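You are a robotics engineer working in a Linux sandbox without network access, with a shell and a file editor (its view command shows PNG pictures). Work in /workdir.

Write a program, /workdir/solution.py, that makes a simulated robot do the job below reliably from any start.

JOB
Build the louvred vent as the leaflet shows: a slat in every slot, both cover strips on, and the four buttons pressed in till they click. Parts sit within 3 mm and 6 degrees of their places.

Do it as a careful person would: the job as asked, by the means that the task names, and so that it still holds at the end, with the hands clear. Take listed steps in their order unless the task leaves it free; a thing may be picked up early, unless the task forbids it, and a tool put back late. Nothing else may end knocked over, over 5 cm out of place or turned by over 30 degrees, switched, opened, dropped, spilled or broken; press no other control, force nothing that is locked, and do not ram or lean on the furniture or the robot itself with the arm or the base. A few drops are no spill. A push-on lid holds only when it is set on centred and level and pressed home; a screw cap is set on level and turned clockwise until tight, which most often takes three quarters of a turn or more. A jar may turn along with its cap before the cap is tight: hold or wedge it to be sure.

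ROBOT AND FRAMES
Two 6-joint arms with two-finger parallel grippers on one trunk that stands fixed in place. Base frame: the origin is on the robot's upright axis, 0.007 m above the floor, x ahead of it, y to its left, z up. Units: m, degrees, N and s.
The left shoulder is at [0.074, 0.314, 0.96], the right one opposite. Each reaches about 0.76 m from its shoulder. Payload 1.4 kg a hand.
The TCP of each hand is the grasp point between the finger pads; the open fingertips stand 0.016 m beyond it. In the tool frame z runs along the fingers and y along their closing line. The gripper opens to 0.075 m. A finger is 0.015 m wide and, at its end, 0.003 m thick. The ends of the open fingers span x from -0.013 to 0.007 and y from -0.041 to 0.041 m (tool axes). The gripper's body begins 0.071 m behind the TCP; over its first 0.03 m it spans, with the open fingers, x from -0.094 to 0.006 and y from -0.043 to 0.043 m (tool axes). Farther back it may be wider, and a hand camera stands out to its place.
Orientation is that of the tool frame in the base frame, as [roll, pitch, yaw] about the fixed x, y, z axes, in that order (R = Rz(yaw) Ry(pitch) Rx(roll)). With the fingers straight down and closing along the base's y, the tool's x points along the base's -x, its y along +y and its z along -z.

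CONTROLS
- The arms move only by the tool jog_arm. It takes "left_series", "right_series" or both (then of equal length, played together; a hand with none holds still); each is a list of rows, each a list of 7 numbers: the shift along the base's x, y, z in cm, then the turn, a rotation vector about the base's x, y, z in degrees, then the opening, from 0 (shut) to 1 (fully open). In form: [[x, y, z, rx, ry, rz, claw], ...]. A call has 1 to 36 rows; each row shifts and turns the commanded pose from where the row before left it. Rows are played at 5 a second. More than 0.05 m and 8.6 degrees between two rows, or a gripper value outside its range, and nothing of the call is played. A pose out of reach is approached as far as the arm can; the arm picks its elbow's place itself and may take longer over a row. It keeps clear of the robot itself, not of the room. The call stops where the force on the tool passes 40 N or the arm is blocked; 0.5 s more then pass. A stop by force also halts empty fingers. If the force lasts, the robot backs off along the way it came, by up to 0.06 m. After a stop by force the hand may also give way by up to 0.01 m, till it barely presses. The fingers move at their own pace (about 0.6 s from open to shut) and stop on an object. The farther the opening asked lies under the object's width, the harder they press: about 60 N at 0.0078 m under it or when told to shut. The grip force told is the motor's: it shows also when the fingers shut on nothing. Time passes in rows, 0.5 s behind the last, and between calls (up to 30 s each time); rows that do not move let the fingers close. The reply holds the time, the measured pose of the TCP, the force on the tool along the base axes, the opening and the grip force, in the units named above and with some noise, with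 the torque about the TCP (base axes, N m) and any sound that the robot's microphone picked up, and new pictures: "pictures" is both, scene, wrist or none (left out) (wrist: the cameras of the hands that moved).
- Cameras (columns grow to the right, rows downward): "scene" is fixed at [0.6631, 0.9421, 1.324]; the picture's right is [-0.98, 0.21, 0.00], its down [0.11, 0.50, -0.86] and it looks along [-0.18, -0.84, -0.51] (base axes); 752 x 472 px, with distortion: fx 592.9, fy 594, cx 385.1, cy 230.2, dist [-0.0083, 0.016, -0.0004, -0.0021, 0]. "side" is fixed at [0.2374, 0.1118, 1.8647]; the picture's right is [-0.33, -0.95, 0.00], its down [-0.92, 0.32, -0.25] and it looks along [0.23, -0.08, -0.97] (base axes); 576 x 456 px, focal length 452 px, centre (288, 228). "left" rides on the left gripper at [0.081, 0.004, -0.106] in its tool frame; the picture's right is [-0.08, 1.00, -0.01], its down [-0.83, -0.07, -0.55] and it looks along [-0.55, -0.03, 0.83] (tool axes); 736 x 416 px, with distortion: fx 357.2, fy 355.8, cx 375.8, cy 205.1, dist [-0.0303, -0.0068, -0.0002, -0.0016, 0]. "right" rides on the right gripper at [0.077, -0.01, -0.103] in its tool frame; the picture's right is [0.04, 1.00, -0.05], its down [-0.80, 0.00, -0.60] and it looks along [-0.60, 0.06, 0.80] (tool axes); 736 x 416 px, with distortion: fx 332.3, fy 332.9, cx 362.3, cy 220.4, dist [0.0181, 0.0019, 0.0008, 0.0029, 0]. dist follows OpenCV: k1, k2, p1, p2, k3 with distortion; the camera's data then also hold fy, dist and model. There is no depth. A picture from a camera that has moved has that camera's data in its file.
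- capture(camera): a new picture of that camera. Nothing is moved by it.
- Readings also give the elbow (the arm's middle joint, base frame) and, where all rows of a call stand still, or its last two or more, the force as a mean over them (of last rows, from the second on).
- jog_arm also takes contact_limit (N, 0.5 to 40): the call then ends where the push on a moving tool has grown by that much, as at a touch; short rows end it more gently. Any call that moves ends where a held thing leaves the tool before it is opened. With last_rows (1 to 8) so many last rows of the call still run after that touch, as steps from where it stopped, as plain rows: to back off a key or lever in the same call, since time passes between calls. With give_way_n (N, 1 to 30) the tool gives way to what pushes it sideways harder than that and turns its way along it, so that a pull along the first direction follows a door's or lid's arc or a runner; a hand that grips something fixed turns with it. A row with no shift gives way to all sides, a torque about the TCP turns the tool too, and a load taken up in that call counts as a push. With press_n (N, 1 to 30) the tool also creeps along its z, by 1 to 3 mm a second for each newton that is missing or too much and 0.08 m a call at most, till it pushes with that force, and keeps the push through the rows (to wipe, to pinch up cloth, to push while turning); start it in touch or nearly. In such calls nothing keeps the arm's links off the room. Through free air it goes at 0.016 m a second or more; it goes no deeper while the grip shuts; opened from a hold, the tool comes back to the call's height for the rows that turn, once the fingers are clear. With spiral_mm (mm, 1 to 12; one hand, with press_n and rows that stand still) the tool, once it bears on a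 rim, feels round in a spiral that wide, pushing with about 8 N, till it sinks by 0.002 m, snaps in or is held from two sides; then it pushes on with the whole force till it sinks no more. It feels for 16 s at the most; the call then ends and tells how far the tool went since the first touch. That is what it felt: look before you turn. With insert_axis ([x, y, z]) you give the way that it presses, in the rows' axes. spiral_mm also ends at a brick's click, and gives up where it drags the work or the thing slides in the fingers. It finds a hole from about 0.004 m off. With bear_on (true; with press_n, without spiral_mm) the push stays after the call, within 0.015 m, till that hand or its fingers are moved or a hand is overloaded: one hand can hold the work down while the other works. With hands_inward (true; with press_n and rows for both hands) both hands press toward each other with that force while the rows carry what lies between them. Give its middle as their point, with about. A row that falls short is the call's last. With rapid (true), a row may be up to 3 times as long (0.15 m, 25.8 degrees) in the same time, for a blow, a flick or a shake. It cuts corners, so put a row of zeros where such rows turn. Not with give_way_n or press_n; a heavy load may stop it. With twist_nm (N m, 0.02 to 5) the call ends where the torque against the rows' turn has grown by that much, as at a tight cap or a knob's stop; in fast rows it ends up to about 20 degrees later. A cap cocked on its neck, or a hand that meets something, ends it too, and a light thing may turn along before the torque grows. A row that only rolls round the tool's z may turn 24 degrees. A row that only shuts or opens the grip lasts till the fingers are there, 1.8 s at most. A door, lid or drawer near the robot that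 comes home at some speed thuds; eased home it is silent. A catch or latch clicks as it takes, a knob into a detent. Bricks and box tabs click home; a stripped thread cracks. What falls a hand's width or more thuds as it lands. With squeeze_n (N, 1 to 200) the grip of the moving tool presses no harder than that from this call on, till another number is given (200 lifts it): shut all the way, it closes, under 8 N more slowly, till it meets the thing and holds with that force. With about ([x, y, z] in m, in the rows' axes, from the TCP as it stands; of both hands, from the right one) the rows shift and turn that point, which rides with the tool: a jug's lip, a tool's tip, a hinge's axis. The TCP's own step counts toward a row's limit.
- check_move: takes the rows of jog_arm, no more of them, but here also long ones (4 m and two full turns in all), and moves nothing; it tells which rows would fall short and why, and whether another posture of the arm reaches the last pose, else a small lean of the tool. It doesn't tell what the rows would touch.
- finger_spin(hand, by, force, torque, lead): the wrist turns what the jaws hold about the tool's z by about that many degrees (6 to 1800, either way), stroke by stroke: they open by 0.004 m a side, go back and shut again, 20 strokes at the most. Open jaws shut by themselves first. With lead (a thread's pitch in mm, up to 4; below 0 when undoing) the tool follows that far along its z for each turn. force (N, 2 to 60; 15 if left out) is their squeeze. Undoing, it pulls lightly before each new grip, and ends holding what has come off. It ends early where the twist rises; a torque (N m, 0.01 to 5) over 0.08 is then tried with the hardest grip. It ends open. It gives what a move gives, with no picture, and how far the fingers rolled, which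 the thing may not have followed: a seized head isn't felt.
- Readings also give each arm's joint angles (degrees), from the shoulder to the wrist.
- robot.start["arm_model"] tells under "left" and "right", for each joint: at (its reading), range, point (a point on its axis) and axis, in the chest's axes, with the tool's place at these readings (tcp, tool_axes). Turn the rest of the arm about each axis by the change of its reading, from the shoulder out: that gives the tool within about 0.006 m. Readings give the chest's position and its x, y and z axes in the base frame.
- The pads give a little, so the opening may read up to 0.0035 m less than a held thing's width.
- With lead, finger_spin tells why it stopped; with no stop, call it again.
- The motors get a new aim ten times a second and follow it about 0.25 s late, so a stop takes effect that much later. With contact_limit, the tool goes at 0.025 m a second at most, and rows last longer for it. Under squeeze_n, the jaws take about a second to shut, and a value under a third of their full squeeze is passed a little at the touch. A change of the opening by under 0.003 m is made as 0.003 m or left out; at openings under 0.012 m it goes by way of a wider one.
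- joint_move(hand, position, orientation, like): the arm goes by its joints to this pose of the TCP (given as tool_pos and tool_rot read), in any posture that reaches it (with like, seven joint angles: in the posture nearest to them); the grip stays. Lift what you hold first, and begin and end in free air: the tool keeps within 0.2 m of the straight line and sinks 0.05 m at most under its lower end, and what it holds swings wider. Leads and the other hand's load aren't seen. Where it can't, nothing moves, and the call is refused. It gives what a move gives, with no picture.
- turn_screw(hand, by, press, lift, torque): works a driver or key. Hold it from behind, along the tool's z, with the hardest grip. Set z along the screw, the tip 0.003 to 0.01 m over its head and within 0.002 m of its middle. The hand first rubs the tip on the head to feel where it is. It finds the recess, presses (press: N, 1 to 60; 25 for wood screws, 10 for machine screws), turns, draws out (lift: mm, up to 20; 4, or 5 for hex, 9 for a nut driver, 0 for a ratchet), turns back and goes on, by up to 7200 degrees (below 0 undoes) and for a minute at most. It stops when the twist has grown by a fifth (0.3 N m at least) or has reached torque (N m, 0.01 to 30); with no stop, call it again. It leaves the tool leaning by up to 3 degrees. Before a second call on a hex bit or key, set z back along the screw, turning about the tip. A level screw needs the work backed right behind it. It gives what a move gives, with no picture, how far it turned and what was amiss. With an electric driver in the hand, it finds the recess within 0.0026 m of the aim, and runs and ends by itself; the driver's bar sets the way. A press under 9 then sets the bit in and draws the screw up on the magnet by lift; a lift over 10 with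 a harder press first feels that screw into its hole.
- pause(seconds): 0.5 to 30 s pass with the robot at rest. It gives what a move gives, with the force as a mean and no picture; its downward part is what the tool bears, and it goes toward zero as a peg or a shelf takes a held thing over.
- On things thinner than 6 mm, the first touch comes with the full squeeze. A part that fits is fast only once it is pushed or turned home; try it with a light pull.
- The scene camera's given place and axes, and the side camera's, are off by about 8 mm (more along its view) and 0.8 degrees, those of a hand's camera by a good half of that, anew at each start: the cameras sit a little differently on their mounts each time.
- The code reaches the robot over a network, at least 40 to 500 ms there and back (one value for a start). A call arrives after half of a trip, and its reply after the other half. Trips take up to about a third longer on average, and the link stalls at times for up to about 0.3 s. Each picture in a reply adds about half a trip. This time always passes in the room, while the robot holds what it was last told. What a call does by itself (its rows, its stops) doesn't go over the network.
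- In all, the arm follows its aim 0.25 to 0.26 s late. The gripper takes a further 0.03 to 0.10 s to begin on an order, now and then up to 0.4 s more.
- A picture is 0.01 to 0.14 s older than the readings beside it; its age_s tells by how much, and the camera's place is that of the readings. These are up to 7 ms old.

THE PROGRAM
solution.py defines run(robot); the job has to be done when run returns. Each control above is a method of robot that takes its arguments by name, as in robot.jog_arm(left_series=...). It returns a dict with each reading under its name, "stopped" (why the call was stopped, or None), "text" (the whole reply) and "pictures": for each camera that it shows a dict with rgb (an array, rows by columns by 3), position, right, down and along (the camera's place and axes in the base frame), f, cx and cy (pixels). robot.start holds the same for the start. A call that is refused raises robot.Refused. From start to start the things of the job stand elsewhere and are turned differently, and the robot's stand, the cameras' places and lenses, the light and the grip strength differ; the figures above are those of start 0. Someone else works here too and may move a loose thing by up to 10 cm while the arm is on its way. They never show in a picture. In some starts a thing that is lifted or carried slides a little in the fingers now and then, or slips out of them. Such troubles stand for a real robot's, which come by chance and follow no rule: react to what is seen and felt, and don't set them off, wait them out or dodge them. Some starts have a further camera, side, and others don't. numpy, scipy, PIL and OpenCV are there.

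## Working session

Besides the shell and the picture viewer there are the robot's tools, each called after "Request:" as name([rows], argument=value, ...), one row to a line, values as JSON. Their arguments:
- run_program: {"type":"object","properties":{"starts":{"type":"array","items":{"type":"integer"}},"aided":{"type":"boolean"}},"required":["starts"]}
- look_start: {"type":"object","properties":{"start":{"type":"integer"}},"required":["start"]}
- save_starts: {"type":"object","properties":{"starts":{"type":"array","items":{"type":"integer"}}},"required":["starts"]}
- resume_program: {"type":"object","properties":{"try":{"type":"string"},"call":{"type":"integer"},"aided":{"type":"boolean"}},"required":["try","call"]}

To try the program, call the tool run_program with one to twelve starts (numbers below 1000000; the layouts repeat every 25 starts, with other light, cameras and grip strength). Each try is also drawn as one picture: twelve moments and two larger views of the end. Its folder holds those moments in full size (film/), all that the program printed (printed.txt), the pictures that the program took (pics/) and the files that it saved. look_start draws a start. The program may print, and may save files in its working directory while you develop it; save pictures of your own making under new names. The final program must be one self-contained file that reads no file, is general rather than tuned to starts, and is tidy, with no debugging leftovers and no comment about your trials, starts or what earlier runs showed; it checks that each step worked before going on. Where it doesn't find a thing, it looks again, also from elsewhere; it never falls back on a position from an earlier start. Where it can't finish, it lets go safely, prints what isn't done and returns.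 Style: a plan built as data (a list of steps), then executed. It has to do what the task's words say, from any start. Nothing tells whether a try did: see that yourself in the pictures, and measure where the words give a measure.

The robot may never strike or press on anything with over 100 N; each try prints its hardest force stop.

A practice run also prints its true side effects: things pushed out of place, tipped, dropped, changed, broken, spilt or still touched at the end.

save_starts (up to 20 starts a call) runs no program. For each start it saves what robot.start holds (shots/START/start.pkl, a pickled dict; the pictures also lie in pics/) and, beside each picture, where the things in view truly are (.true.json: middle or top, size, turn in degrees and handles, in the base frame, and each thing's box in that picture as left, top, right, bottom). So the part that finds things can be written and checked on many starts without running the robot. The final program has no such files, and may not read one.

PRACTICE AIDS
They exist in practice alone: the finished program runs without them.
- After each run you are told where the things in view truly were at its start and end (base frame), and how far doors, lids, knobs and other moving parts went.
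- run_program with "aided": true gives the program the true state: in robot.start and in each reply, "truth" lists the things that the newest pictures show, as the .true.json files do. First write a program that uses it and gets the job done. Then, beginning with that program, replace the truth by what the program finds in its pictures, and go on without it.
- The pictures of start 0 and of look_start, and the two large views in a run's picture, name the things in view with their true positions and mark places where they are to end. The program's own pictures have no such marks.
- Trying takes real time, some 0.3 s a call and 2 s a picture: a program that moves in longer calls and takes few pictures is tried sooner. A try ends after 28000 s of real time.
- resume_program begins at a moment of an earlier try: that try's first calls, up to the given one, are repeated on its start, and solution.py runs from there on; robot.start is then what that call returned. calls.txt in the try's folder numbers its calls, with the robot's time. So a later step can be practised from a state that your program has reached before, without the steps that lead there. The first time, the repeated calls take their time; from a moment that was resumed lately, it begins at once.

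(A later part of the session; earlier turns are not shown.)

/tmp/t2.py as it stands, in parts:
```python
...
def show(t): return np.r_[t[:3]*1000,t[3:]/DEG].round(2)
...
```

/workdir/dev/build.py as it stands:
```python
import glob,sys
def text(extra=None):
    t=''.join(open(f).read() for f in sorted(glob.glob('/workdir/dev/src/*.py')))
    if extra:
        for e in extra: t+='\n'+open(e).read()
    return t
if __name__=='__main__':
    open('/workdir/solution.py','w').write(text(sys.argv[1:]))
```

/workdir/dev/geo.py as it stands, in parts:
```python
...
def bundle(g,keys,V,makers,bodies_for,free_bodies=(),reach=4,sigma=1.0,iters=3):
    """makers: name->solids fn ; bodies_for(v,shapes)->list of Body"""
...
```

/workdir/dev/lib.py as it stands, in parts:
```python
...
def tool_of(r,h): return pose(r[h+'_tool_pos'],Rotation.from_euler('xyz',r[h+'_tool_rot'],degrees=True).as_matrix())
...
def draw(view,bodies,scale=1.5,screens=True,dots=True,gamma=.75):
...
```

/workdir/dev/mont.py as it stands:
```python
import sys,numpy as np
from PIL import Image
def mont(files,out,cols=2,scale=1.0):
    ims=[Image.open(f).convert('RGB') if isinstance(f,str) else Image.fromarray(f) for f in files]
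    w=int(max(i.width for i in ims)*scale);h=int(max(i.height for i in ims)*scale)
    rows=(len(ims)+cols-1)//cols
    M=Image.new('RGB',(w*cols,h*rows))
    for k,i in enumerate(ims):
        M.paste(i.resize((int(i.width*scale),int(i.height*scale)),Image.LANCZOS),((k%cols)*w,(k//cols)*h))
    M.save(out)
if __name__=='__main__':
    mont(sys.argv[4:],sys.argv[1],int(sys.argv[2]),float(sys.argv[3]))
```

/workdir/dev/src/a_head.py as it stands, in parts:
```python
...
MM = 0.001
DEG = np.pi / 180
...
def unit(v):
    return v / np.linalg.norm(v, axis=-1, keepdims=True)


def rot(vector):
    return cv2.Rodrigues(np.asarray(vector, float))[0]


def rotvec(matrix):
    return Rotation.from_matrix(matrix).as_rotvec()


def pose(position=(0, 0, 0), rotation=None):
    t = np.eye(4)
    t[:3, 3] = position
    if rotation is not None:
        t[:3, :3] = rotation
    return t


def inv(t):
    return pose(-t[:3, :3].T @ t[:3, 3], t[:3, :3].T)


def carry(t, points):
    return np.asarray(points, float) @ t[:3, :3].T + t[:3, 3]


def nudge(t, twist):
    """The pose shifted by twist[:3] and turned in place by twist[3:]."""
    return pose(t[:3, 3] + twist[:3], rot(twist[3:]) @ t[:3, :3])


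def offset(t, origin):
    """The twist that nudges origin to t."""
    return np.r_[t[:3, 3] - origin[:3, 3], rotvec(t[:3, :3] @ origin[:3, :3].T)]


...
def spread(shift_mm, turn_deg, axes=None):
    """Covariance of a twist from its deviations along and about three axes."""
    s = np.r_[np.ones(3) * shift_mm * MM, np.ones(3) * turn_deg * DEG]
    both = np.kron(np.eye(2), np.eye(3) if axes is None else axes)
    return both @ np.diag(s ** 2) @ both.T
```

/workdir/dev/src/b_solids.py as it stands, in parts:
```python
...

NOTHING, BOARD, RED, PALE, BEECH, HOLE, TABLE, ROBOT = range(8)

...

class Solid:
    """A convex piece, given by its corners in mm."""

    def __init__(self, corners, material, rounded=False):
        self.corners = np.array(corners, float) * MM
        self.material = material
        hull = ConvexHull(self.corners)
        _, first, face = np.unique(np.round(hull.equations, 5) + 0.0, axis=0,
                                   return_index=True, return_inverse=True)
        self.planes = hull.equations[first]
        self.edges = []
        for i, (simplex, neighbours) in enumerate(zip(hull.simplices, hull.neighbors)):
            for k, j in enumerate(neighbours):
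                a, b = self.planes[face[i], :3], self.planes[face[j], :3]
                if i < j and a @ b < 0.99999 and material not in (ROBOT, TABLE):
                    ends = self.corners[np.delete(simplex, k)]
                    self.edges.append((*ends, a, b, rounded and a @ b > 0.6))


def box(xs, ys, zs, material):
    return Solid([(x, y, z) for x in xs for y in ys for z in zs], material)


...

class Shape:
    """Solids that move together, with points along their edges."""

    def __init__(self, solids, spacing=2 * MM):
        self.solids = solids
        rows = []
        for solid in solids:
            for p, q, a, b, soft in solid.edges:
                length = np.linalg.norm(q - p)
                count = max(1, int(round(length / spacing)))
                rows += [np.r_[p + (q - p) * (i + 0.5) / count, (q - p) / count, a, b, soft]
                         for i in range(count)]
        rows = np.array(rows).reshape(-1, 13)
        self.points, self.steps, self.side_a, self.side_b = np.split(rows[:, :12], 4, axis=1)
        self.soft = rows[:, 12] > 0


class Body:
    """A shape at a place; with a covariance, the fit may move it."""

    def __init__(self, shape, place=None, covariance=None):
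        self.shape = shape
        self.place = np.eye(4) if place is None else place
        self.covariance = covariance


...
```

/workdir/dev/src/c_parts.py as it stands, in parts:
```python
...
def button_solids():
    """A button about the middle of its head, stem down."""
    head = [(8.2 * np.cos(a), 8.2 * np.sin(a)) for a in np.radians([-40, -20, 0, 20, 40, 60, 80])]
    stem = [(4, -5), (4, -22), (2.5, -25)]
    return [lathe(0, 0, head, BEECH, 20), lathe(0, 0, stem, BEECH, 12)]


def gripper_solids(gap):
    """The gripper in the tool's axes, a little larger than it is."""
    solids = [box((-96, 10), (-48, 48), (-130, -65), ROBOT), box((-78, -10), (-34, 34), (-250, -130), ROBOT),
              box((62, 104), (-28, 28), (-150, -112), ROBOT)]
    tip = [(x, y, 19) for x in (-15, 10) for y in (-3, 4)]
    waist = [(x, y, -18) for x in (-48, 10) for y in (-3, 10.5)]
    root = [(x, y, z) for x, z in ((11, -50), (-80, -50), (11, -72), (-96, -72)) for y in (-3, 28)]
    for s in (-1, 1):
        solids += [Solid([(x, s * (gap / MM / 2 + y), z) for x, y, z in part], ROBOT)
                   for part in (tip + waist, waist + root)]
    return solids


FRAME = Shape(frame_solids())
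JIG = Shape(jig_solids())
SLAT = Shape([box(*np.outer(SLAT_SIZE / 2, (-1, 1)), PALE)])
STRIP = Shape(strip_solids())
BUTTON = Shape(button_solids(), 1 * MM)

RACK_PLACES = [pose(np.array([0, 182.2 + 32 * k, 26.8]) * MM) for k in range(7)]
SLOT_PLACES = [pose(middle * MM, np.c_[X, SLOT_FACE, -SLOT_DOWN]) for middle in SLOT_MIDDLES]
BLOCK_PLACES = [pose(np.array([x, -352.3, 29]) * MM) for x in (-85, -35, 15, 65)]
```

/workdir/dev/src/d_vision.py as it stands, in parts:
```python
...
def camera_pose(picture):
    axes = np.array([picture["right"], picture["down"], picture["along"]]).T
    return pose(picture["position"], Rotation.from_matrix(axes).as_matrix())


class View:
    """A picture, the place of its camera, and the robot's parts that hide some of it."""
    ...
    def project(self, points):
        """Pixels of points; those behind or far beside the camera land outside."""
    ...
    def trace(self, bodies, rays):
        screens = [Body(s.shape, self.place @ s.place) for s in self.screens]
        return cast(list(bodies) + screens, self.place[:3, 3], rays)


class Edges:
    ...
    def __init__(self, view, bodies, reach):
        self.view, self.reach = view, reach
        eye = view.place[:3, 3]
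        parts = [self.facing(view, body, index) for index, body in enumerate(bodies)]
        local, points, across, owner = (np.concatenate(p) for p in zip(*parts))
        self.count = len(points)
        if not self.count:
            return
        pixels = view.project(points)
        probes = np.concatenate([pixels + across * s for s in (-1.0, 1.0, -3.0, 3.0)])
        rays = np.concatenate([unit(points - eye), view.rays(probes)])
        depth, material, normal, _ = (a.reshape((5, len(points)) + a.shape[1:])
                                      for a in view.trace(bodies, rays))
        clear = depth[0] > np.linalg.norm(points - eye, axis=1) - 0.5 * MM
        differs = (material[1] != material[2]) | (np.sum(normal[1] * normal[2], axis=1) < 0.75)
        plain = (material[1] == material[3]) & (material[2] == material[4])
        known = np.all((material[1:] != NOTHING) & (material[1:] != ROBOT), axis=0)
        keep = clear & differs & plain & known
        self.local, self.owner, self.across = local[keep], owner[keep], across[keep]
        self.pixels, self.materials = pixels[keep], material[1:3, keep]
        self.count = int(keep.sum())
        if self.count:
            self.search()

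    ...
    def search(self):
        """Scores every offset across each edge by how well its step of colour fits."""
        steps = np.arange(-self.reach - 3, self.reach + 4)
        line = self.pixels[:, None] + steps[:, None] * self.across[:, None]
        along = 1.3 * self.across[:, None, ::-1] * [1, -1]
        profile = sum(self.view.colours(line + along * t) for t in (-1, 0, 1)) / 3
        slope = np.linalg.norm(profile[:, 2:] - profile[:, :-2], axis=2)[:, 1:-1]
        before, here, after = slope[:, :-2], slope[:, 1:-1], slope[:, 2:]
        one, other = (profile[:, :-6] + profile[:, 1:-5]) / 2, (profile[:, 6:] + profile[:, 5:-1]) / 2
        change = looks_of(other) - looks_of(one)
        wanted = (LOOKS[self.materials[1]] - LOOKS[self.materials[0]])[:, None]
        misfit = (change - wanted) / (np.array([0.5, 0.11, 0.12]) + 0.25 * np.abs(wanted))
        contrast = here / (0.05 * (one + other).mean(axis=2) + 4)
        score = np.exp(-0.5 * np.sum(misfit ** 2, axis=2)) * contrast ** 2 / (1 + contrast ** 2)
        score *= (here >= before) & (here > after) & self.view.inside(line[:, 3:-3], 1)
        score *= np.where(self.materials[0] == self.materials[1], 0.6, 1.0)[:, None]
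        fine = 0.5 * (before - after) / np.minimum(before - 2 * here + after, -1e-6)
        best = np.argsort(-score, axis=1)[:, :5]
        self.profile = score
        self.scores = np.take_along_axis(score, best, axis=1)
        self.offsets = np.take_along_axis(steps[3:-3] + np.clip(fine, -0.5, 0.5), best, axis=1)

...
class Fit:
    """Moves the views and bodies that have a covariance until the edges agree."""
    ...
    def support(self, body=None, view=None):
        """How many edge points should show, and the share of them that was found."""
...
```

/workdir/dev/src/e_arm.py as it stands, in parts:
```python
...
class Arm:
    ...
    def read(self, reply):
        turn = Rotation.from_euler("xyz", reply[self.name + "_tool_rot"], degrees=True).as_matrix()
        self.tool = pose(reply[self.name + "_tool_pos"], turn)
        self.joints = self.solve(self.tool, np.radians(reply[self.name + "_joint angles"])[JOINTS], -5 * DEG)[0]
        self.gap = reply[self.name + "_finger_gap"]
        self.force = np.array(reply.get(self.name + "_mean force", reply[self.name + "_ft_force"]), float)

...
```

View /tmp/v.png

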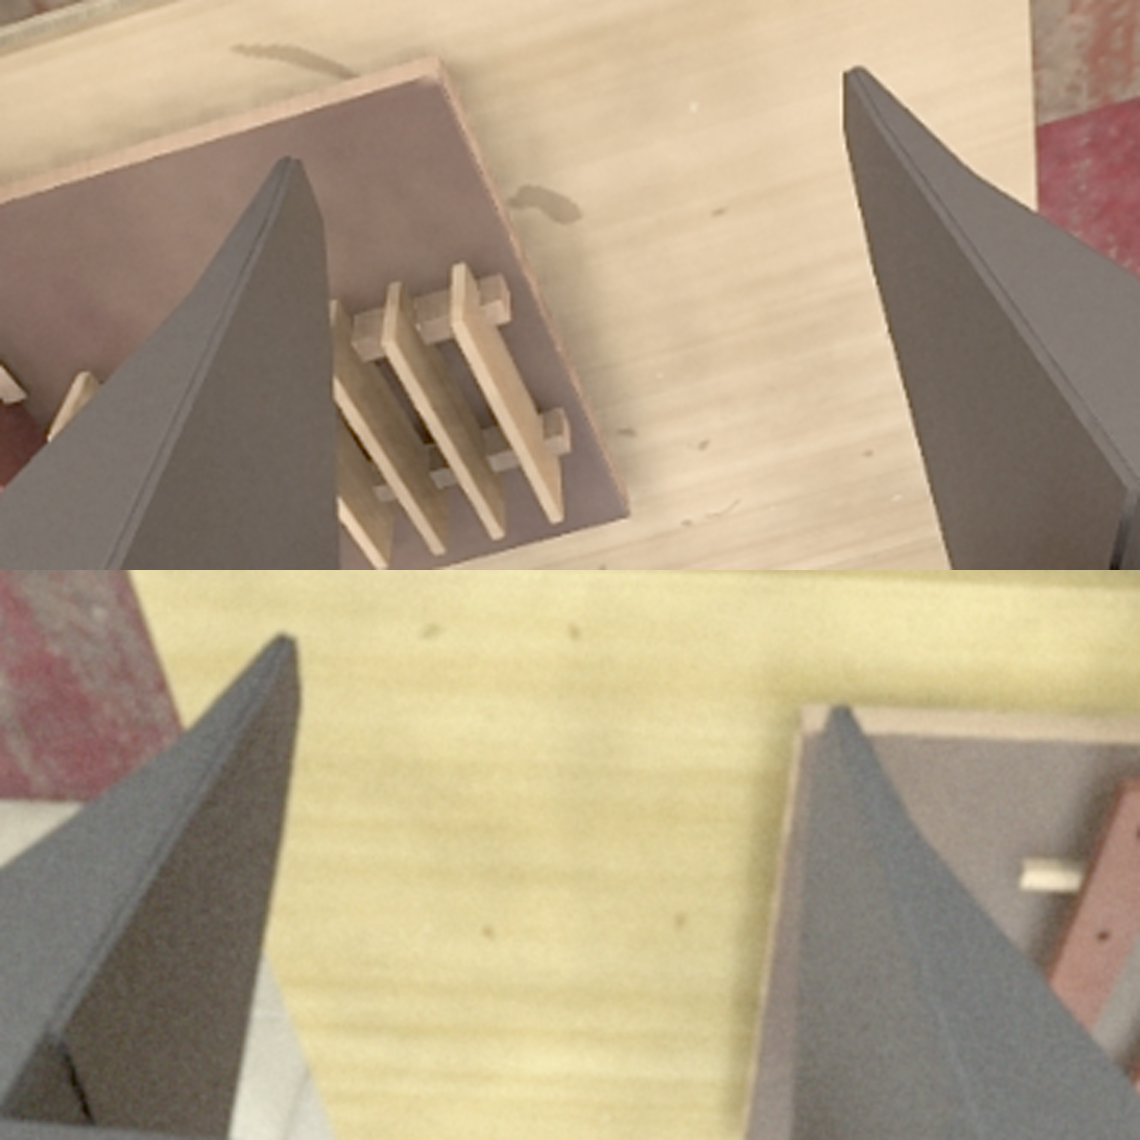

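```bash
cd /workdir && python3 - <<'E'
import re
p='dev/src/b_solids.py';t=open(p).read()
a=t.index('NOTHING, BOARD');b=t.index('class Solid')
t=t[:a]+'''NOTHING, BOARD, RED, PALE, BEECH, HOLE, TABLE, ROBOT, FINGER = range(9)

# Usual look of each material: log brightness, log red/green, log green/blue.
LOOKS = np.array([[0.5, 0.2, 0.2], [0.0, 0.20, 0.08], [0.2, 0.68, 0.06], [0.75, 0.19, 0.36], [0.8, 0.32, 0.26],
                  [-0.6, 0.5, 0.05], [0.9, 0.16, 0.4], [0.0, 0.1, 0.05], [-0.4, 0.05, -0.05]])
DOUBT = np.zeros_like(LOOKS)
DOUBT[[NOTHING, ROBOT]] = 0.25, 0.15, 0.15


'''+t[b:]
t=t.replace("rounded and a @ b > 0.6))","material == FINGER or rounded and a @ b > 0.6))")
open(p,'w').write(t)
p='dev/src/d_vision.py';t=open(p).read()
t=t.replace('''        clear = depth[0] > np.linalg.norm(points - eye, axis=1) - 0.5 * MM
''','''        distance = np.linalg.norm(points - eye, axis=1)
        clear = (depth[0] > distance - 0.5 * MM) & np.all((material != ROBOT) | (depth > distance), axis=0)
''')
t=t.replace('''        known = np.all((material[1:] != NOTHING) & (material[1:] != ROBOT), axis=0)
        keep = clear & differs & plain & known
''','''        keep = clear & differs & plain
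''')
t=t.replace('''        misfit = (change - wanted) / (np.array([0.5, 0.11, 0.12]) + 0.25 * np.abs(wanted))
''','''        doubt = DOUBT[self.materials].sum(axis=0)[:, None]
        misfit = (change - wanted) / (np.array([0.5, 0.11, 0.12]) + 0.25 * np.abs(wanted) + doubt)
''')
open(p,'w').write(t)
E
cat > /tmp/a6.py <<'E'
exec(open('/workdir/dev/geo.py').read())
g=dict(t0=2,t1=6,z1=-11,t2=20,i0=0,i1=.5,i2=1,b0=-1.5,b1=-30,b2=-62,fx=7,f1=7,f2=7)
def fs(g):
    S=[]
    secs=[(16,g['i0'],g['t0'],g['b0'],g['fx']),(g['z1'],g['i1'],g['t1'],g['b1'],g['f1']),(-42,g['i2'],g['t2'],g['b2'],g['f2'])]
    for s in(-1,1):
        P=[[(x,s*(37.5+y),z) for x,y in((f,i),(f,t),(b,i),(b,i+1.5))] for z,i,t,b,f in secs]
        S+=[Solid(P[0]+P[1],FINGER),Solid(P[1]+P[2],FINGER)]
    return S
V=[]
scr=Shape([box((-100,12),(-90,90),(-80,-36),ROBOT)])
for st in range(25):
    s=pickle.load(open(f'shots/{st}/start.pkl','rb'))
    for h in('left','right'):
        p=s['pictures'][h];m=inv(tool_of(s,h))@camera_pose(p)
        v=View(p,m,spread(4,.4),[Body(scr,inv(m))]);v.read=m;V.append(v)
def multi(v,B):
    best=None;rng=np.random.default_rng(0)
    for k in range(4):
        v.place=nudge(v.read,np.r_[rng.normal(size=3)*.004*(k>0),0,0,0])
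        f=Fit([v],B,(20,10,4),priors=[v.read]);n,s=f.support()
        if best is None or s>best[0]: best=(s,v.place)
    v.place=best[1];return best[0]
for rnd in range(2):
    B=[Body(Shape(fs(g)))]
    print(np.array([multi(v,B) for v in V]))
    bundle(g,['t0','t1','z1','t2','i1','i2','b0','b1','b2'],V,{'f':fs},lambda v,sh:[Body(sh['f'])],reach=5,sigma=1.5,iters=5)
    E=np.array([show(offset(v.place,v.read)) for v in V]);print(E.mean(0),E.std(0))
B=[Body(Shape(fs(g)))]
ims=[]
for v in V[:12]:
    c=v.project(np.array([[0,0,-.012]]))[0].astype(int)
    ims.append(draw(v,B,2,False)[max(0,2*c[1]-170):2*c[1]+130,2*c[0]-300:2*c[0]+300].copy())
mont(ims[:6],'/tmp/v.png',2,1)
E
python3 /tmp/a6.py
```

```text
[0.76 0.76 0.74 0.72 0.7  0.77 0.77 0.75 0.73 0.72 0.74 0.77 0.76 0.75 0.74 0.76 0.73 0.74 0.67 0.81 0.72 0.68 0.75 0.78 0.77 0.76 0.74 0.71 0.74 0.71 0.72 0.77 0.64 0.73 0.75 0.73 0.73 0.72 0.67
 0.68 0.75 0.73 0.73 0.69 0.71 0.71 0.71 0.78 0.71 0.75]
[0.83 0.84 0.82 0.81 0.78 0.85 0.85 0.82 0.82 0.83 0.78 0.82 0.83 0.83 0.81 0.84 0.81 0.83 0.79 0.86 0.8  0.78 0.82 0.84 0.84 0.83 0.78 0.79 0.81 0.79 0.77 0.84 0.73 0.83 0.82 0.79 0.78 0.8  0.72
 0.77 0.82 0.78 0.83 0.79 0.81 0.8  0.82 0.85 0.82 0.83]
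t0=2.76(0.06), t1=7.59(0.07), z1=-11.06(0.22), t2=20.36(0.14), i1=1.19(0.11), i2=-0.35(1.82), b0=-4.29(0.18), b1=-33.69(0.57), b2=-61.66(1.83)
[ 0.35 -0.23  0.19 -0.01  0.37 -0.  ] [3.54 2.89 4.07 0.28 0.28 0.39]
[0.83 0.84 0.81 0.8  0.77 0.85 0.85 0.81 0.82 0.82 0.77 0.8  0.82 0.83 0.79 0.83 0.81 0.82 0.77 0.85 0.79 0.76 0.81 0.84 0.83 0.83 0.76 0.78 0.79 0.79 0.76 0.83 0.73 0.83 0.82 0.79 0.76 0.77 0.7
 0.75 0.81 0.77 0.82 0.79 0.8  0.79 0.8  0.85 0.82 0.83]
[0.83 0.85 0.82 0.81 0.78 0.84 0.85 0.82 0.82 0.83 0.79 0.83 0.83 0.83 0.81 0.84 0.81 0.83 0.79 0.86 0.8  0.77 0.82 0.84 0.84 0.83 0.78 0.79 0.81 0.79 0.78 0.84 0.74 0.84 0.82 0.79 0.78 0.8  0.72
 0.76 0.82 0.78 0.83 0.79 0.81 0.8  0.81 0.85 0.82 0.83]
t0=2.73(0.06), t1=7.65(0.07), z1=-10.96(0.22), t2=20.62(0.14), i1=1.22(0.11), i2=-0.49(1.82), b0=-4.29(0.18), b1=-33.57(0.56), b2=-61.62(1.83)
[ 0.82 -0.17  0.54  0.    0.13  0.02] [3.59 2.85 4.06 0.28 0.27 0.39]
```

View /tmp/v.png

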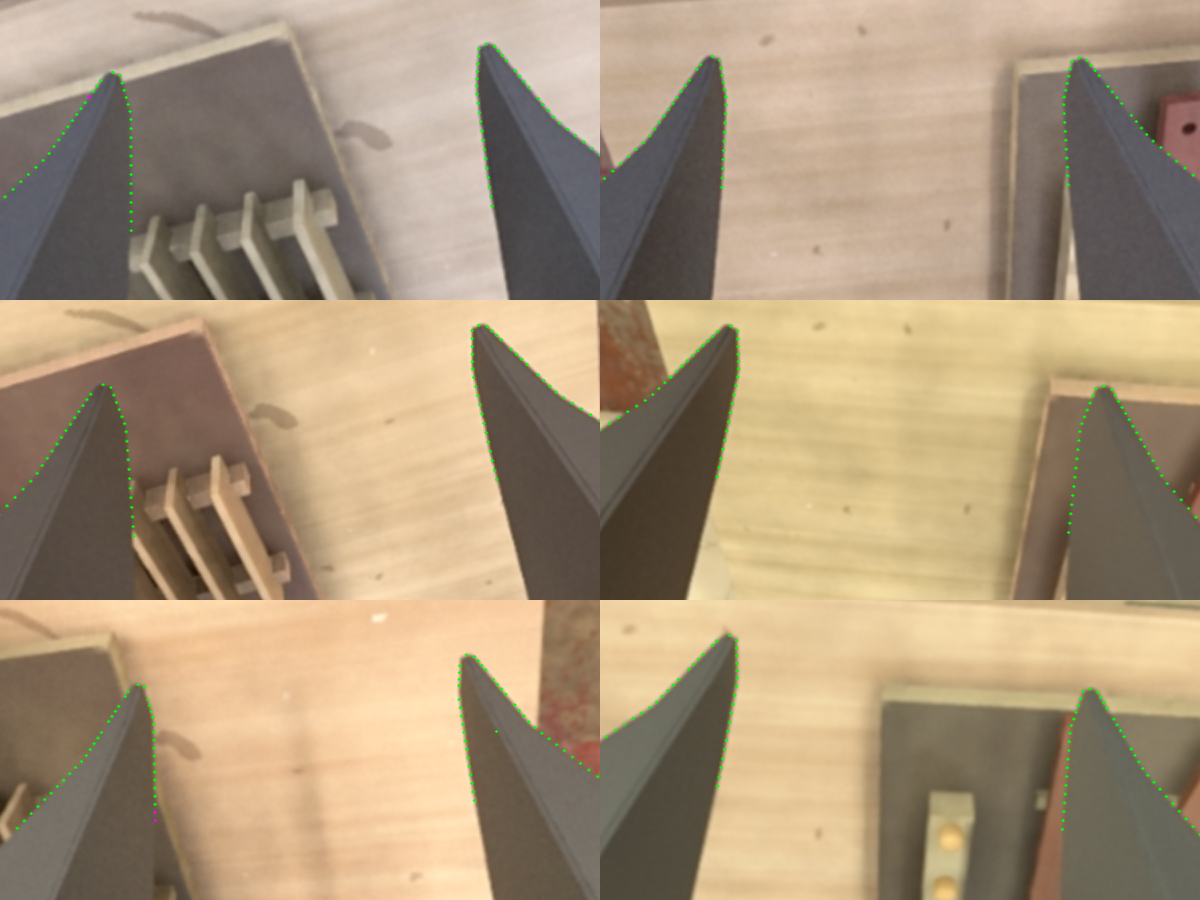

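```bash
cd /workdir && python3 - <<'E'
p='dev/src/b_solids.py';t=open(p).read()
a=t.index('class Solid');b=t.index('def box')
t=t[:a]+'''class Solid:
    """A convex piece, given by its corners in mm."""

    def __init__(self, corners, material, rounded=False):
        self.corners = np.array(corners, float) * MM
        self.material = material
        self.middle = self.corners.mean(axis=0)
        self.radius = np.linalg.norm(self.corners - self.middle, axis=1).max()
        hull = ConvexHull(self.corners)
        _, first, face = np.unique(np.round(hull.equations, 5) + 0.0, axis=0,
                                   return_index=True, return_inverse=True)
        self.planes = hull.equations[first]
        self.edges = []
        for i, (simplex, neighbours) in enumerate(zip(hull.simplices, hull.neighbors)):
            for k, j in enumerate(neighbours):
                a, b = self.planes[face[i], :3], self.planes[face[j], :3]
                if i < j and a @ b < 0.99999:
                    outline_only = material == FINGER or rounded and a @ b > 0.6
                    self.edges.append((*self.corners[np.delete(simplex, k)], a, b, outline_only))


'''+t[b:]
a=t.index('class Shape');b=t.index('class Body')
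t=t[:a]+'''def along_edges(solids, spacing):
    """Rows of: a point on an edge, the step to the next, the two faces' normals, outline only."""
    rows = []
    for solid in solids:
        for p, q, a, b, outline_only in solid.edges:
            count = max(1, int(round(np.linalg.norm(q - p) / spacing)))
            rows += [np.r_[p + (q - p) * (i + 0.5) / count, (q - p) / count, a, b, outline_only]
                     for i in range(count)]
    return np.array(rows).reshape(-1, 13)


class Shape:
    """Solids that move together, with points along their edges."""

    def __init__(self, solids, spacing=2 * MM):
        self.solids = solids
        rows = along_edges([s for s in solids if s.material not in (ROBOT, TABLE)], spacing)
        self.points, self.steps, self.side_a, self.side_b = np.split(rows[:, :12], 4, axis=1)
        self.soft = rows[:, 12] > 0
        self.hard = [s for s in solids if s.material != HOLE]
        feelers = np.concatenate([s.corners for s in self.hard] + [along_edges(self.hard, 5 * MM)[:, :3]])
        self.feelers = feelers[np.unique(np.round(feelers / (2 * MM)), axis=0, return_index=True)[1]]
        self.middles = np.array([s.middle for s in self.hard])
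        self.radii = np.array([s.radius for s in self.hard])


'''+t[b:]
t+='''

def clearance(some, others, enough=0.03):
    """About how far two groups of bodies are apart; below zero they overlap."""
    for a, b in [(a, b) for a in some for b in others]:
        for probe, target in ((a, b), (b, a)):
            points = carry(inv(target.place) @ probe.place, probe.shape.feelers)
            shape = target.shape
            outside = np.maximum(points.min(axis=0) - shape.middles, shape.middles - points.max(axis=0))
            for i in np.flatnonzero(np.linalg.norm(np.maximum(outside, 0), axis=1) - shape.radii < enough):
                planes = shape.hard[i].planes
                enough = min(enough, (points @ planes[:, :3].T + planes[:, 3]).max(axis=1).min())
    return enough
'''
open(p,'w').write(t)

p='dev/src/c_parts.py';t=open(p).read()
a=t.index('def gripper_solids');b=t.index('FRAME = Shape')
t=t[:a]+'''def finger_solids(side, material, margin):
    """A finger of the shut gripper, in the tool's axes."""
    sections = [[(x + margin * dx, side * (y + margin * dy), z + margin * (z > 0))
                 for x, y, dx, dy in ((7, inner, 1, -1), (7, outer, 1, 1), (back, inner, -1, -1),
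                                      (back, inner + thickness, -1, 1))]
                for z, inner, outer, back, thickness in ((16, 0, 2.7, -4.3, 1.5), (-11, 1.2, 7.6, -33.6, 1.5),
                                                         (-42, 0.5, 20.5, -62, 1.5), (-72, 0, 28, -94, 20))]
    return [Solid(a + b, material) for a, b in zip(sections, sections[1:])]


def palm_solids():
    camera = [(x, y, z) for x, z in ((101, -92), (60, -118), (114, -113), (76, -141)) for y in (-26, 26)]
    return [box((-96, 8), (-45, 45), (-135, -69), ROBOT), box((-80, -8), (-36, 36), (-260, -135), ROBOT),
            box((0, 76), (-22, 22), (-160, -122), ROBOT), Solid(camera, ROBOT)]


'''+t[b:]
t=t.replace('''BUTTON = Shape(button_solids(), 1 * MM)
''','''BUTTON = Shape(button_solids(), 1 * MM)
PALM = Shape(palm_solids())
JAWS = [Shape(finger_solids(side, ROBOT, 1.0)) for side in (-1, 1)]
FINGERTIPS = [Shape(finger_solids(side, FINGER, 0.0)[:2]) for side in (-1, 1)]
FINGER_ROOTS = Shape([box((-100, 12), (-90, 90), (-80, -36), ROBOT)])
''')
t+='''

def gripper(tool, gap, fingers=JAWS):
    return [Body(shape, tool @ pose(Y * side * gap / 2)) for side, shape in zip((-1, 1), fingers)] + [Body(PALM, tool)]
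'''
open(p,'w').write(t)
E
cat > dev/src/e_arm.py <<'E'


# ---------------------------------------------------------------- arms

JOINTS = [0, 1, 3, 4, 5, 6]
FULL_GAP = 0.075
SLACK = np.array([0.15, 0.42, 0.3, 0.3, 0.22, 0.22]) * DEG     # how far friction holds a joint back
STIFFNESS = np.array([80.0, 80.0, 80.0, 10.0, 10.0, 10.0])     # N m per radian
PLAY = 0.16 * DEG
DOWN = np.diag([-1.0, 1.0, -1.0])


def pointing(yaw=0.0, pitch=0.0):
    """The tool pointing down, then pitched forward and turned left (degrees)."""
    return rot(Z * yaw * DEG) @ rot(-Y * pitch * DEG) @ DOWN


class Arm:
    """One arm's kinematics in the base frame, its readings, and what it was last told."""

    def __init__(self, name, start):
        self.name = name
        model = start["arm_model"][name]
        chest = pose(start["chest position"], squared(start["chest axes"]))
        self.rest = np.radians(model["at"])[JOINTS]
        self.limits = np.radians(model["range"])[JOINTS]
        self.limits[2, 0] = 22 * DEG     # a straighter elbow follows its aim poorly
        self.points = carry(chest, np.array(model["point"])[JOINTS])
        self.axes = unit(np.array(model["axis"])[JOINTS]) @ chest[:3, :3].T
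        self.rest_tool = chest @ pose(model["tcp"], squared(model["tool_axes"]))
        self.joints, self.play = self.rest, np.zeros(6)
        self.read(start)
        self.aim = self.joints.copy()
        self.claw = min(1.0, self.gap / FULL_GAP)

    def read(self, reply):
        turn = Rotation.from_euler("xyz", reply[self.name + "_tool_rot"], degrees=True).as_matrix()
        self.reading = pose(reply[self.name + "_tool_pos"], turn)
        joints = self.solve(self.reading, np.radians(reply[self.name + "_joint angles"])[JOINTS], -30 * DEG)[0]
        self.play = np.clip(self.play + (joints - self.joints) / PLAY, -1, 1)
        self.joints = joints
        self.gap = reply[self.name + "_finger_gap"]
        self.force = np.array(reply.get(self.name + "_mean force", reply[self.name + "_ft_force"]), float)

    def chain(self, joints):
        """The tool's pose, and a point and the direction of each joint's axis."""
        turn, shift, points, axes = np.eye(3), np.zeros(3), [], []
        for point, axis, angle in zip(self.points, self.axes, joints - self.rest):
            points.append(turn @ point + shift)
            axes.append(turn @ axis)
            turn = turn @ rot(axis * angle)
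            shift = points[-1] - turn @ point
        return pose(shift, turn) @ self.rest_tool, np.array(points), np.array(axes)

    def forward(self, joints):
        return self.chain(joints)[0]

    def jacobian(self, joints):
        tool, points, axes = self.chain(joints)
        return tool, np.c_[np.cross(axes, tool[:3, 3] - points), axes].T

    def weights(self, joints):
        """Roughly the torque that the arm's weight puts on each joint."""
        tool, points, axes = self.chain(joints)
        places = np.array([(points[1] + points[2]) / 2, (points[2] + points[3]) / 2, points[3], points[4],
                           points[5], carry(tool, [-0.04, 0, -0.1])])
        borne = np.array([1.2, 1.2, 0.45, 0.4, 0.4, 0.6]) * (np.array([1, 2, 2, 3, 4, 5]) >= np.arange(6)[:, None])
        levers = borne @ places - borne.sum(axis=1)[:, None] * points
        return 9.81 * np.sum(np.cross(levers, -Z) * axes, axis=1)

    def solve(self, tool, joints, margin=1 * DEG):
        """The joints nearest to reaching a pose, and by how much they miss it."""
        scale = np.array([1, 1, 1, 0.2, 0.2, 0.2])
        for _ in range(30):
            here, jacobian = self.jacobian(joints)
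            error = offset(tool, here) * scale
            if np.linalg.norm(error) < 1e-5:
                break
            jacobian = jacobian * scale[:, None]
            step = np.linalg.solve(jacobian.T @ jacobian + 1e-5 * np.eye(6), jacobian.T @ error)
            step *= min(1, 0.5 / np.abs(step).max())
            before, joints = joints, np.clip(joints + step, self.limits[:, 0] + margin, self.limits[:, 1] - margin)
            if np.abs(joints - before).max() < 1e-4 and np.linalg.norm(error) > 1e-3:
                break
        return joints, np.linalg.norm(error)

    def posture_toward(self, point):
        """A relaxed posture from which to solve for poses near a point."""
        reach = point - self.points[0]
        return np.array([np.arctan2(reach[1], reach[0]), 45 * DEG, 70 * DEG, 45 * DEG, 90 * DEG, 0])

    def rows_to(self, joints, pace):
        """Rows that lead the aim to these joints, starting and ending gently."""
        marks = [self.forward(self.aim + (joints - self.aim) * s) for s in np.linspace(0, 1, 7)]
        moves = np.array([offset(b, a) for a, b in zip(marks, marks[1:])])
        need = 6 * max(np.linalg.norm(moves[:, :3], axis=1).max() / (0.04 * pace),
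                       np.linalg.norm(moves[:, 3:], axis=1).max() / (7.5 * DEG * pace))
        count = int(np.ceil(need + 1e-9))
        shares = np.ones(count) if count < 3 else np.r_[0.35, 0.7, np.ones(count - 2), 0.65, 0.3]
        marks = [self.forward(self.aim + (joints - self.aim) * s) for s in np.r_[0, np.cumsum(shares) / shares.sum()]]
        self.aim = joints
        return [np.r_[offset(b, a) * np.repeat([100, 1 / DEG], 3), self.claw].tolist()
                for a, b in zip(marks, marks[1:])]

    def still(self, count=1):
        return [[0.0] * 6 + [self.claw]] * count
E
python3 - <<'E'
p='/workdir/dev/src/a_head.py';t=open(p).read()
t=t.replace('''def rotvec(matrix):
    return Rotation.from_matrix(matrix).as_rotvec()
''','''def rotvec(matrix):
    axis = (matrix - matrix.T)[[2, 0, 1], [1, 2, 0]] / 2
    sine, cosine = np.linalg.norm(axis), (np.trace(matrix) - 1) / 2
    if cosine < -0.9:
        return Rotation.from_matrix(matrix).as_rotvec()
    return axis * np.arctan2(sine, cosine) / max(sine, 1e-12)


def squared(axes):
    """The rotation nearest to three rounded axes."""
    return Rotation.from_matrix(np.array(axes).T).as_matrix()
''')
open(p,'w').write(t)
p='/workdir/dev/src/d_vision.py';t=open(p).read()
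t=t.replace('''    axes = np.array([picture["right"], picture["down"], picture["along"]]).T
    return pose(picture["position"], Rotation.from_matrix(axes).as_matrix())
''','''    return pose(picture["position"], squared([picture["right"], picture["down"], picture["along"]]))
''')
open(p,'w').write(t)
E
cat > /tmp/p1.py <<'E'
exec(open('/workdir/dev/lib.py').read())
def jig_of(st):
    tr=[t for f in sorted(glob.glob(f'shots/{st}/pics/*.true.json')) for t in (lambda j: j if isinstance(j,list) else j['things'])(json.load(open(f)))]
    u={(t['name'],tuple(t['centre'])):t for t in tr}.values()
    return list(u)
s=pickle.load(open('shots/5/start.pkl','rb'))
print(json.load(open(sorted(glob.glob('shots/5/pics/*.true.json'))[0])).__repr__()[:300])
A=Arm('right',s)
t=time.time()
for i in range(20): q,e=A.solve(pose([.5,-.1,.85],pointing(20,25)),A.posture_toward(np.array([.5,-.1,.85])))
print((time.time()-t)/20,e,q/DEG)
t=time.time()
for i in range(20): q,e=A.solve(pose([.7,-.1,.85],pointing(20,25)),A.posture_toward(np.array([.7,-.1,.85])))
print((time.time()-t)/20,e,q/DEG)
B=[Body(FRAME),Body(JIG)]+[Body(SLAT,p) for p in RACK_PLACES]
t=time.time()
for i in range(20): c=clearance(gripper(pose([0,0,.07],pointing(0,25)),.02),B)
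print((time.time()-t)/20,c,[len(x.feelers) for x in (FRAME,JIG,PALM,JAWS[0],SLAT)])
E
python3 /tmp/p1.py
```

```text
{'time_s': 0.0, 'things': [{'name': 'louvre slat', 'centre': [0.565, 0.356, 0.78], 'size': [0.007, 0.149, 0.042], 'yaw': 90.0, 'tilt': 0, 'foot_top_z': [0.759, 0.801], 'box': [315, 219, 337, 290]}, {'name': 'louvre slat', 'centre': [0.565, 0.324, 0.78], 'size': [0.007, 0.149, 0.042], 'yaw': 90.0, 't
0.0004918098449707032 6.865254966582841e-08 [24.7  38.1  84.46 32.51 91.98  4.26]
0.0035630106925964356 0.44281423577364826 [17.19 95.64 23.   87.   88.81 -2.53]
0.005130088329315186 0.03 [2312, 3296, 680, 253, 164]
```

```bash
cd /workdir && cat >> dev/lib.py <<'E'
def things_of(st):
    tr=[t for f in sorted(glob.glob(f'/workdir/shots/{st}/pics/*.true.json')) for t in json.load(open(f))['things']]
    return list({(t['name'],tuple(t['centre'])):t for t in tr}.values())
def jig_from(tr):
    sl=[t for t in tr if 'slat' in t['name']];bt=[t for t in tr if 'button' in t['name']]
    if len(sl)<7 or len(bt)<4: return None
    a=np.mean([t['centre'] for t in sl],0);b=np.mean([t['centre'] for t in bt],0)
    yaw=np.arctan2(-(a-b)[0],(a-b)[1])-np.arctan2(-10,630.5)
    return pose(a-rot(Z*yaw)@[0,.2782,.0268],rot(Z*yaw))
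E
cat > /tmp/p2.py <<'E'
exec(open('/workdir/dev/lib.py').read())
J={st:jig_from(things_of(st)) for st in range(25)};J={k:v for k,v in J.items() if v is not None}
print({k:(v[0,3].round(3).item(),v[1,3].round(3).item(),round(rotvec(v[:3,:3])[2]/DEG)) for k,v in J.items()})
s=pickle.load(open('shots/5/start.pkl','rb'))
A={h:Arm(h,s) for h in('left','right')}
def ok(h,T,m=4):
    q,e=A[h].solve(T,A[h].posture_toward(T[:3,3]),m*DEG);return e<1e-4,q
def slat_grasp(lean,along,depth=17):
    R=pointing(0,lean)
    return pose(np.array([along,0,20.7-depth])*MM-R@np.array([7,0,16])*MM,R)
static=[Body(FRAME),Body(JIG)]
print('pick: count of layouts feasible for all 7')
for lean in(15,20,25,30,35):
    print(lean,[(al,sum(all(ok('left',F@pose([0,0,dz])@p@slat_grasp(lean,al))[0] for p in (RACK_PLACES[0],RACK_PLACES[6]) for dz in(0,.05)) for F in J.values()),round(clearance(gripper(RACK_PLACES[0]@slat_grasp(lean,al),.02),static+[Body(SLAT,RACK_PLACES[1])])*1000)) for al in(0,-20,-40)])
print('insert')
for k in(0,3,6):
  for lean in(10,15,20,25,30,35,40):
    print(k,lean,[(al,sum(all(ok('right',F@SLOT_PLACES[k]@pose([0,0,d])@slat_grasp(lean,al))[0] for d in(.02,.06)) for F in J.values()),round(clearance(gripper(SLOT_PLACES[k]@pose([0,0,.025])@slat_grasp(lean,al),.014),static+[Body(SLAT,p) for p in SLOT_PLACES[:k]])*1000,1)) for al in(0,-20,-35)])
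E
python3 /tmp/p2.py | sed 's/np.float64//g;s/np.int64//g'
```

```text
{0: (0.537, 0.099, 6), 1: (0.562, 0.052, 7), 2: (0.548, -0.089, 2), 3: (0.568, 0.048, 5), 4: (0.554, 0.01, -2), 5: (0.565, -0.018, 0), 6: (0.551, 0.015, -2), 7: (0.567, -0.062, 4), 8: (0.555, 0.001, 4), 9: (0.562, -0.045, 5), 10: (0.553, -0.129, -1), 11: (0.581, -0.031, 6), 12: (0.578, 0.036, 3), 13: (0.549, 0.012, -2), 14: (0.549, -0.043, -2), 15: (0.568, -0.062, -1), 16: (0.552, -0.038, -2), 17: (0.564, 0.04, 1), 18: (0.545, -0.069, 2), 19: (0.559, -0.011, -4), 20: (0.579, 0.026, 6), 21: (0.561, -0.035, -3), 22: (0.54, -0.125, -1), 23: (0.557, -0.095, -2), 24: (0.551, 0.015, 7)}
pick: count of layouts feasible for all 7
15 [(0, 21, 10), (-20, 24, 10), (-40, 25, 8)]
20 [(0, 24, 10), (-20, 25, 10), (-40, 25, 8)]
25 [(0, 25, 9), (-20, 25, 9), (-40, 25, 8)]
30 [(0, 25, 9), (-20, 25, 9), (-40, 25, 7)]
35 [(0, 25, 9), (-20, 25, 9), (-40, 25, 8)]
insert
0 10 [(0, 18, (-4.1)), (-20, 23, (-4.1)), (-35, 25, (-4.1))]
0 15 [(0, 23, (-4.2)), (-20, 25, (-4.2)), (-35, 25, (-4.2))]
0 20 [(0, 25, (-4.3)), (-20, 25, (-4.3)), (-35, 25, (-4.3))]
0 25 [(0, 25, (-4.4)), (-20, 25, (-4.4)), (-35, 25, (-4.4))]
0 30 [(0, 25, (-4.3)), (-20, 25, (-4.3)), (-35, 25, (-4.3))]
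0 35 [(0, 25, (-4.2)), (-20, 25, (-4.2)), (-35, 25, (-4.2))]
0 40 [(0, 25, (-4.2)), (-20, 25, (-4.2)), (-35, 25, (-4.2))]
3 10 [(0, 19, (6.8)), (-20, 24, (6.8)), (-35, 25, (6.8))]
3 15 [(0, 24, (6.8)), (-20, 25, (6.8)), (-35, 25, (6.8))]
3 20 [(0, 25, (6.7)), (-20, 25, (6.7)), (-35, 25, (6.8))]
3 25 [(0, 25, (6.8)), (-20, 25, (6.8)), (-35, 25, (6.8))]
3 30 [(0, 25, (6.8)), (-20, 25, (6.8)), (-35, 25, (6.8))]
3 35 [(0, 25, (6.0)), (-20, 25, (6.1)), (-35, 25, (6.1))]
3 40 [(0, 25, (5.9)), (-20, 25, (5.9)), (-35, 25, (5.9))]
6 10 [(0, 10, (6.8)), (-20, 18, (6.8)), (-35, 20, (6.8))]
6 15 [(0, 18, (6.8)), (-20, 20, (6.8)), (-35, 25, (6.8))]
6 20 [(0, 20, (6.7)), (-20, 25, (6.7)), (-35, 25, (6.8))]
6 25 [(0, 25, (6.8)), (-20, 25, (6.8)), (-35, 25, (6.8))]
6 30 [(0, 25, (6.8)), (-20, 25, (6.8)), (-35, 25, (6.8))]
6 35 [(0, 25, (6.0)), (-20, 25, (6.1)), (-35, 25, (6.1))]
6 40 [(0, 25, (5.9)), (-20, 25, (5.9)), (-35, 25, (5.9))]
```

```bash
cd /workdir && cat > /tmp/p3.py <<'E'
exec(open('/workdir/dev/lib.py').read())
J={st:jig_from(things_of(st)) for st in range(25)}
s=pickle.load(open('shots/5/start.pkl','rb'))
A={h:Arm(h,s) for h in('left','right')}
def ok(h,T,m=3):
    q,e=A[h].solve(T,A[h].posture_toward(T[:3,3]),m*DEG);return e<1e-4,q
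def grasp(lean,along,tilt,yaw=90):
    R=rot(-Y*tilt*DEG)@pointing(yaw,lean)
    return pose(np.array([0,along,-4])*MM-R@np.array([7 if lean>0 else -4,0,16])*MM,R)
for name,x in(('near',-82),('far',82)):
  P=pose(np.array([x,0,46.6])*MM)
  for h,yaw,sg in(('right',90,1),('left',-90,-1))[:1+(x>0)]:
    print(name,h,'min tilt needed per layout (worst, median)')
    for lean in(0,10,20,30,40):
        row=[]
        for al in(0,-40,-80,-110):
            need=[]
            for F in J.values():
                need.append(next((t for t in range(0,46,3) if all(ok(h,F@pose([0,0,dz])@P@grasp(lean,al*sg,t,yaw))[0] for dz in(0,.02))),99))
            row.append((al,max(need),int(np.median(need))))
        print(lean,row)
E
python3 /tmp/p3.py
```

```text
near right min tilt needed per layout (worst, median)
0 [(0, 18, 3), (-40, 12, 0), (-80, 3, 0), (-110, 0, 0)]
10 [(0, 12, 0), (-40, 6, 0), (-80, 0, 0), (-110, 0, 0)]
20 [(0, 3, 0), (-40, 0, 0), (-80, 0, 0), (-110, 0, 0)]
30 [(0, 0, 0), (-40, 0, 0), (-80, 0, 0), (-110, 0, 0)]
40 [(0, 0, 0), (-40, 0, 0), (-80, 0, 0), (-110, 0, 0)]
far right min tilt needed per layout (worst, median)
0 [(0, 99, 39), (-40, 99, 33), (-80, 39, 30), (-110, 36, 24)]
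10 [(0, 99, 36), (-40, 42, 30), (-80, 36, 24), (-110, 33, 21)]
20 [(0, 42, 30), (-40, 33, 24), (-80, 30, 21), (-110, 30, 18)]
30 [(0, 36, 24), (-40, 30, 21), (-80, 30, 18), (-110, 27, 15)]
40 [(0, 33, 18), (-40, 30, 18), (-80, 27, 15), (-110, 27, 15)]
far left min tilt needed per layout (worst, median)
0 [(0, 99, 99), (-40, 99, 39), (-80, 99, 33), (-110, 45, 30)]
10 [(0, 99, 42), (-40, 99, 33), (-80, 45, 30), (-110, 39, 24)]
20 [(0, 99, 33), (-40, 45, 27), (-80, 36, 24), (-110, 33, 21)]
30 [(0, 45, 27), (-40, 36, 24), (-80, 30, 18), (-110, 27, 18)]
40 [(0, 39, 24), (-40, 30, 18), (-80, 27, 15), (-110, 24, 15)]
```

```bash
cd /workdir
cat > /tmp/p4.py <<'E'
exec(open('/workdir/dev/lib.py').read())
J={st:jig_from(things_of(st)) for st in range(25)}
s=pickle.load(open('shots/5/start.pkl','rb'))
A={h:Arm(h,s) for h in('left','right')}
def ok(h,T,m=3):
    q,e=A[h].solve(T,A[h].posture_toward(T[:3,3]),m*DEG);return e<1e-4,q
static=[Body(FRAME),Body(JIG)]+[Body(STRIP,pose(np.array([x,0,46.6])*MM)) for x in(-82,82)]
for h,x,y in(('right',82,-118),('left',82,118),('right',-82,118),('left',-82,-118)):
    out=[]
    for st,F in J.items():
        p=np.array([x,y,58])*MM;d=carry(F,p)-A[h].points[0];az=np.arctan2(d[1],d[0])/DEG-rotvec(F[:3,:3])[2]/DEG
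        minp=None;best=(0,0,0)
        for pitch in range(0,70,3):
            for dy in(0,):
                R=pointing(az+dy,pitch);T=pose(p-R@[.002,0,.011],R)
                g,q=ok(h,F@T)
                if not g or not ok(h,F@pose([0,0,.025])@T)[0]: continue
                if minp is None: minp=pitch
                c=clearance(gripper(T,.016)[2:],static)
                if c<.003: continue
                _,Jm=A[h].jacobian(q);dq=Jm.T@np.r_[0,0,-1,np.cross(R@[.002,0,.011],-Z)]/STIFFNESS
                room=np.where(dq>0,A[h].limits[:,1]-q,A[h].limits[:,0]-q)/dq
                f=min(60,room.min())
                if f>best[0]: best=(f,pitch,c*1000)
        out.append((round(np.hypot(*d[:2]),3),minp,int(best[0]),best[1],int(best[2])))
    out.sort();print(h,x,y,'(radius,minpitch,force,pitch,clear)',[tuple(map(lambda v:v if v is None else float(v),o)) for o in out[::4]+out[-3:-1]])
print('pick clearance by pitch, yaw (button 0..3)')
for pitch in(30,36,42,48,54):
    print(pitch,[[int(1000*clearance(gripper(pose(BLOCK_PLACES[k][:3,3]-pointing(yaw,pitch)@[.002,0,.011],pointing(yaw,pitch)),.03)[2:],[Body(JIG)]+[Body(BUTTON,p) for p in BLOCK_PLACES[:k]])) for k in range(4)] for yaw in(0,-20,20)])
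E
python3 /tmp/p4.py
```

```text
right 82 -118 (radius,minpitch,force,pitch,clear) [(0.563, 21.0, 0.0, 0.0, 0.0), (0.583, 27.0, 0.0, 0.0, 0.0), (0.597, 30.0, 0.0, 0.0, 0.0), (0.602, 30.0, 0.0, 0.0, 0.0), (0.614, 33.0, 0.0, 0.0, 0.0), (0.641, 39.0, 0.0, 0.0, 0.0), (0.65, 42.0, 0.0, 0.0, 0.0), (0.645, 39.0, 0.0, 0.0, 0.0), (0.646, 39.0, 0.0, 0.0, 0.0)]
left 82 118 (radius,minpitch,force,pitch,clear) [(0.551, 18.0, 0.0, 0.0, 0.0), (0.596, 30.0, 0.0, 0.0, 0.0), (0.605, 30.0, 0.0, 0.0, 0.0), (0.614, 33.0, 0.0, 0.0, 0.0), (0.621, 33.0, 0.0, 0.0, 0.0), (0.63, 36.0, 0.0, 0.0, 0.0), (0.658, 42.0, 0.0, 0.0, 0.0), (0.642, 39.0, 0.0, 0.0, 0.0), (0.646, 42.0, 0.0, 0.0, 0.0)]
right -82 118 (radius,minpitch,force,pitch,clear) [(0.496, 6.0, 0.0, 0.0, 0.0), (0.53, 15.0, 0.0, 0.0, 0.0), (0.558, 21.0, 0.0, 0.0, 0.0), (0.579, 24.0, 0.0, 0.0, 0.0), (0.598, 30.0, 0.0, 0.0, 0.0), (0.614, 33.0, 0.0, 0.0, 0.0), (0.635, 36.0, 0.0, 0.0, 0.0), (0.62, 36.0, 0.0, 0.0, 0.0), (0.622, 36.0, 0.0, 0.0, 0.0)]
left -82 -118 (radius,minpitch,force,pitch,clear) [(0.524, 12.0, 0.0, 0.0, 0.0), (0.573, 24.0, 0.0, 0.0, 0.0), (0.59, 27.0, 0.0, 0.0, 0.0), (0.608, 33.0, 0.0, 0.0, 0.0), (0.638, 39.0, 0.0, 0.0, 0.0), (0.65, 42.0, 0.0, 0.0, 0.0), (0.681, 48.0, 0.0, 0.0, 0.0), (0.657, 42.0, 0.0, 0.0, 0.0), (0.672, 48.0, 0.0, 0.0, 0.0)]
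pick clearance by pitch, yaw (button 0..3)
30 [[30, 30, 30, 30], [30, 30, 30, 30], [30, 30, 30, 30]]
36 [[30, 30, 30, 18], [30, 30, 30, 18], [30, 30, 30, 18]]
42 [[30, 30, 26, 3], [30, 30, 23, 12], [30, 30, 23, 12]]
48 [[30, 21, 21, -10], [30, 21, 14, 9], [30, 21, 21, 9]]
54 [[29, 8, 9, -13], [29, 8, 3, 3], [29, 8, 9, 8]]/tmp/p4.py:22: RuntimeWarning: divide by zero encountered in divide
  room=np.where(dq>0,A[h].limits[:,1]-q,A[h].limits[:,0]-q)/dq
```

```bash
cd /workdir && sed -i 's|room=np.where(dq>0,A\[h\].limits\[:,1\]-q,A\[h\].limits\[:,0\]-q)/dq|room=np.where(dq>0,A[h].limits[:,1]-q,q-A[h].limits[:,0])/(np.abs(dq)+1e-9)|; s/out\[::4\]+out\[-3:-1\]/out[::8]+out[-3:-1]/' /tmp/p4.py && python3 /tmp/p4.py | head -4
```

```text
right 82 -118 (radius,minpitch,force,pitch,clear) [(0.563, 21.0, 60.0, 21.0, 30.0), (0.597, 30.0, 60.0, 30.0, 30.0), (0.614, 33.0, 60.0, 33.0, 30.0), (0.65, 42.0, 60.0, 42.0, 16.0), (0.645, 39.0, 60.0, 39.0, 22.0), (0.646, 39.0, 60.0, 39.0, 22.0)]
left 82 118 (radius,minpitch,force,pitch,clear) [(0.551, 18.0, 60.0, 18.0, 30.0), (0.605, 30.0, 60.0, 30.0, 30.0), (0.621, 33.0, 60.0, 33.0, 30.0), (0.658, 42.0, 60.0, 42.0, 21.0), (0.642, 39.0, 60.0, 39.0, 24.0), (0.646, 42.0, 60.0, 42.0, 16.0)]
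right -82 118 (radius,minpitch,force,pitch,clear) [(0.496, 6.0, 60.0, 6.0, 30.0), (0.558, 21.0, 60.0, 21.0, 30.0), (0.598, 30.0, 60.0, 30.0, 30.0), (0.635, 36.0, 60.0, 36.0, 30.0), (0.62, 36.0, 60.0, 36.0, 30.0), (0.622, 36.0, 60.0, 36.0, 30.0)]
left -82 -118 (radius,minpitch,force,pitch,clear) [(0.524, 12.0, 60.0, 12.0, 30.0), (0.59, 27.0, 60.0, 27.0, 30.0), (0.638, 39.0, 60.0, 39.0, 30.0), (0.681, 48.0, 60.0, 48.0, 30.0), (0.657, 42.0, 60.0, 42.0, 30.0), (0.672, 48.0, 60.0, 48.0, 30.0)]
```

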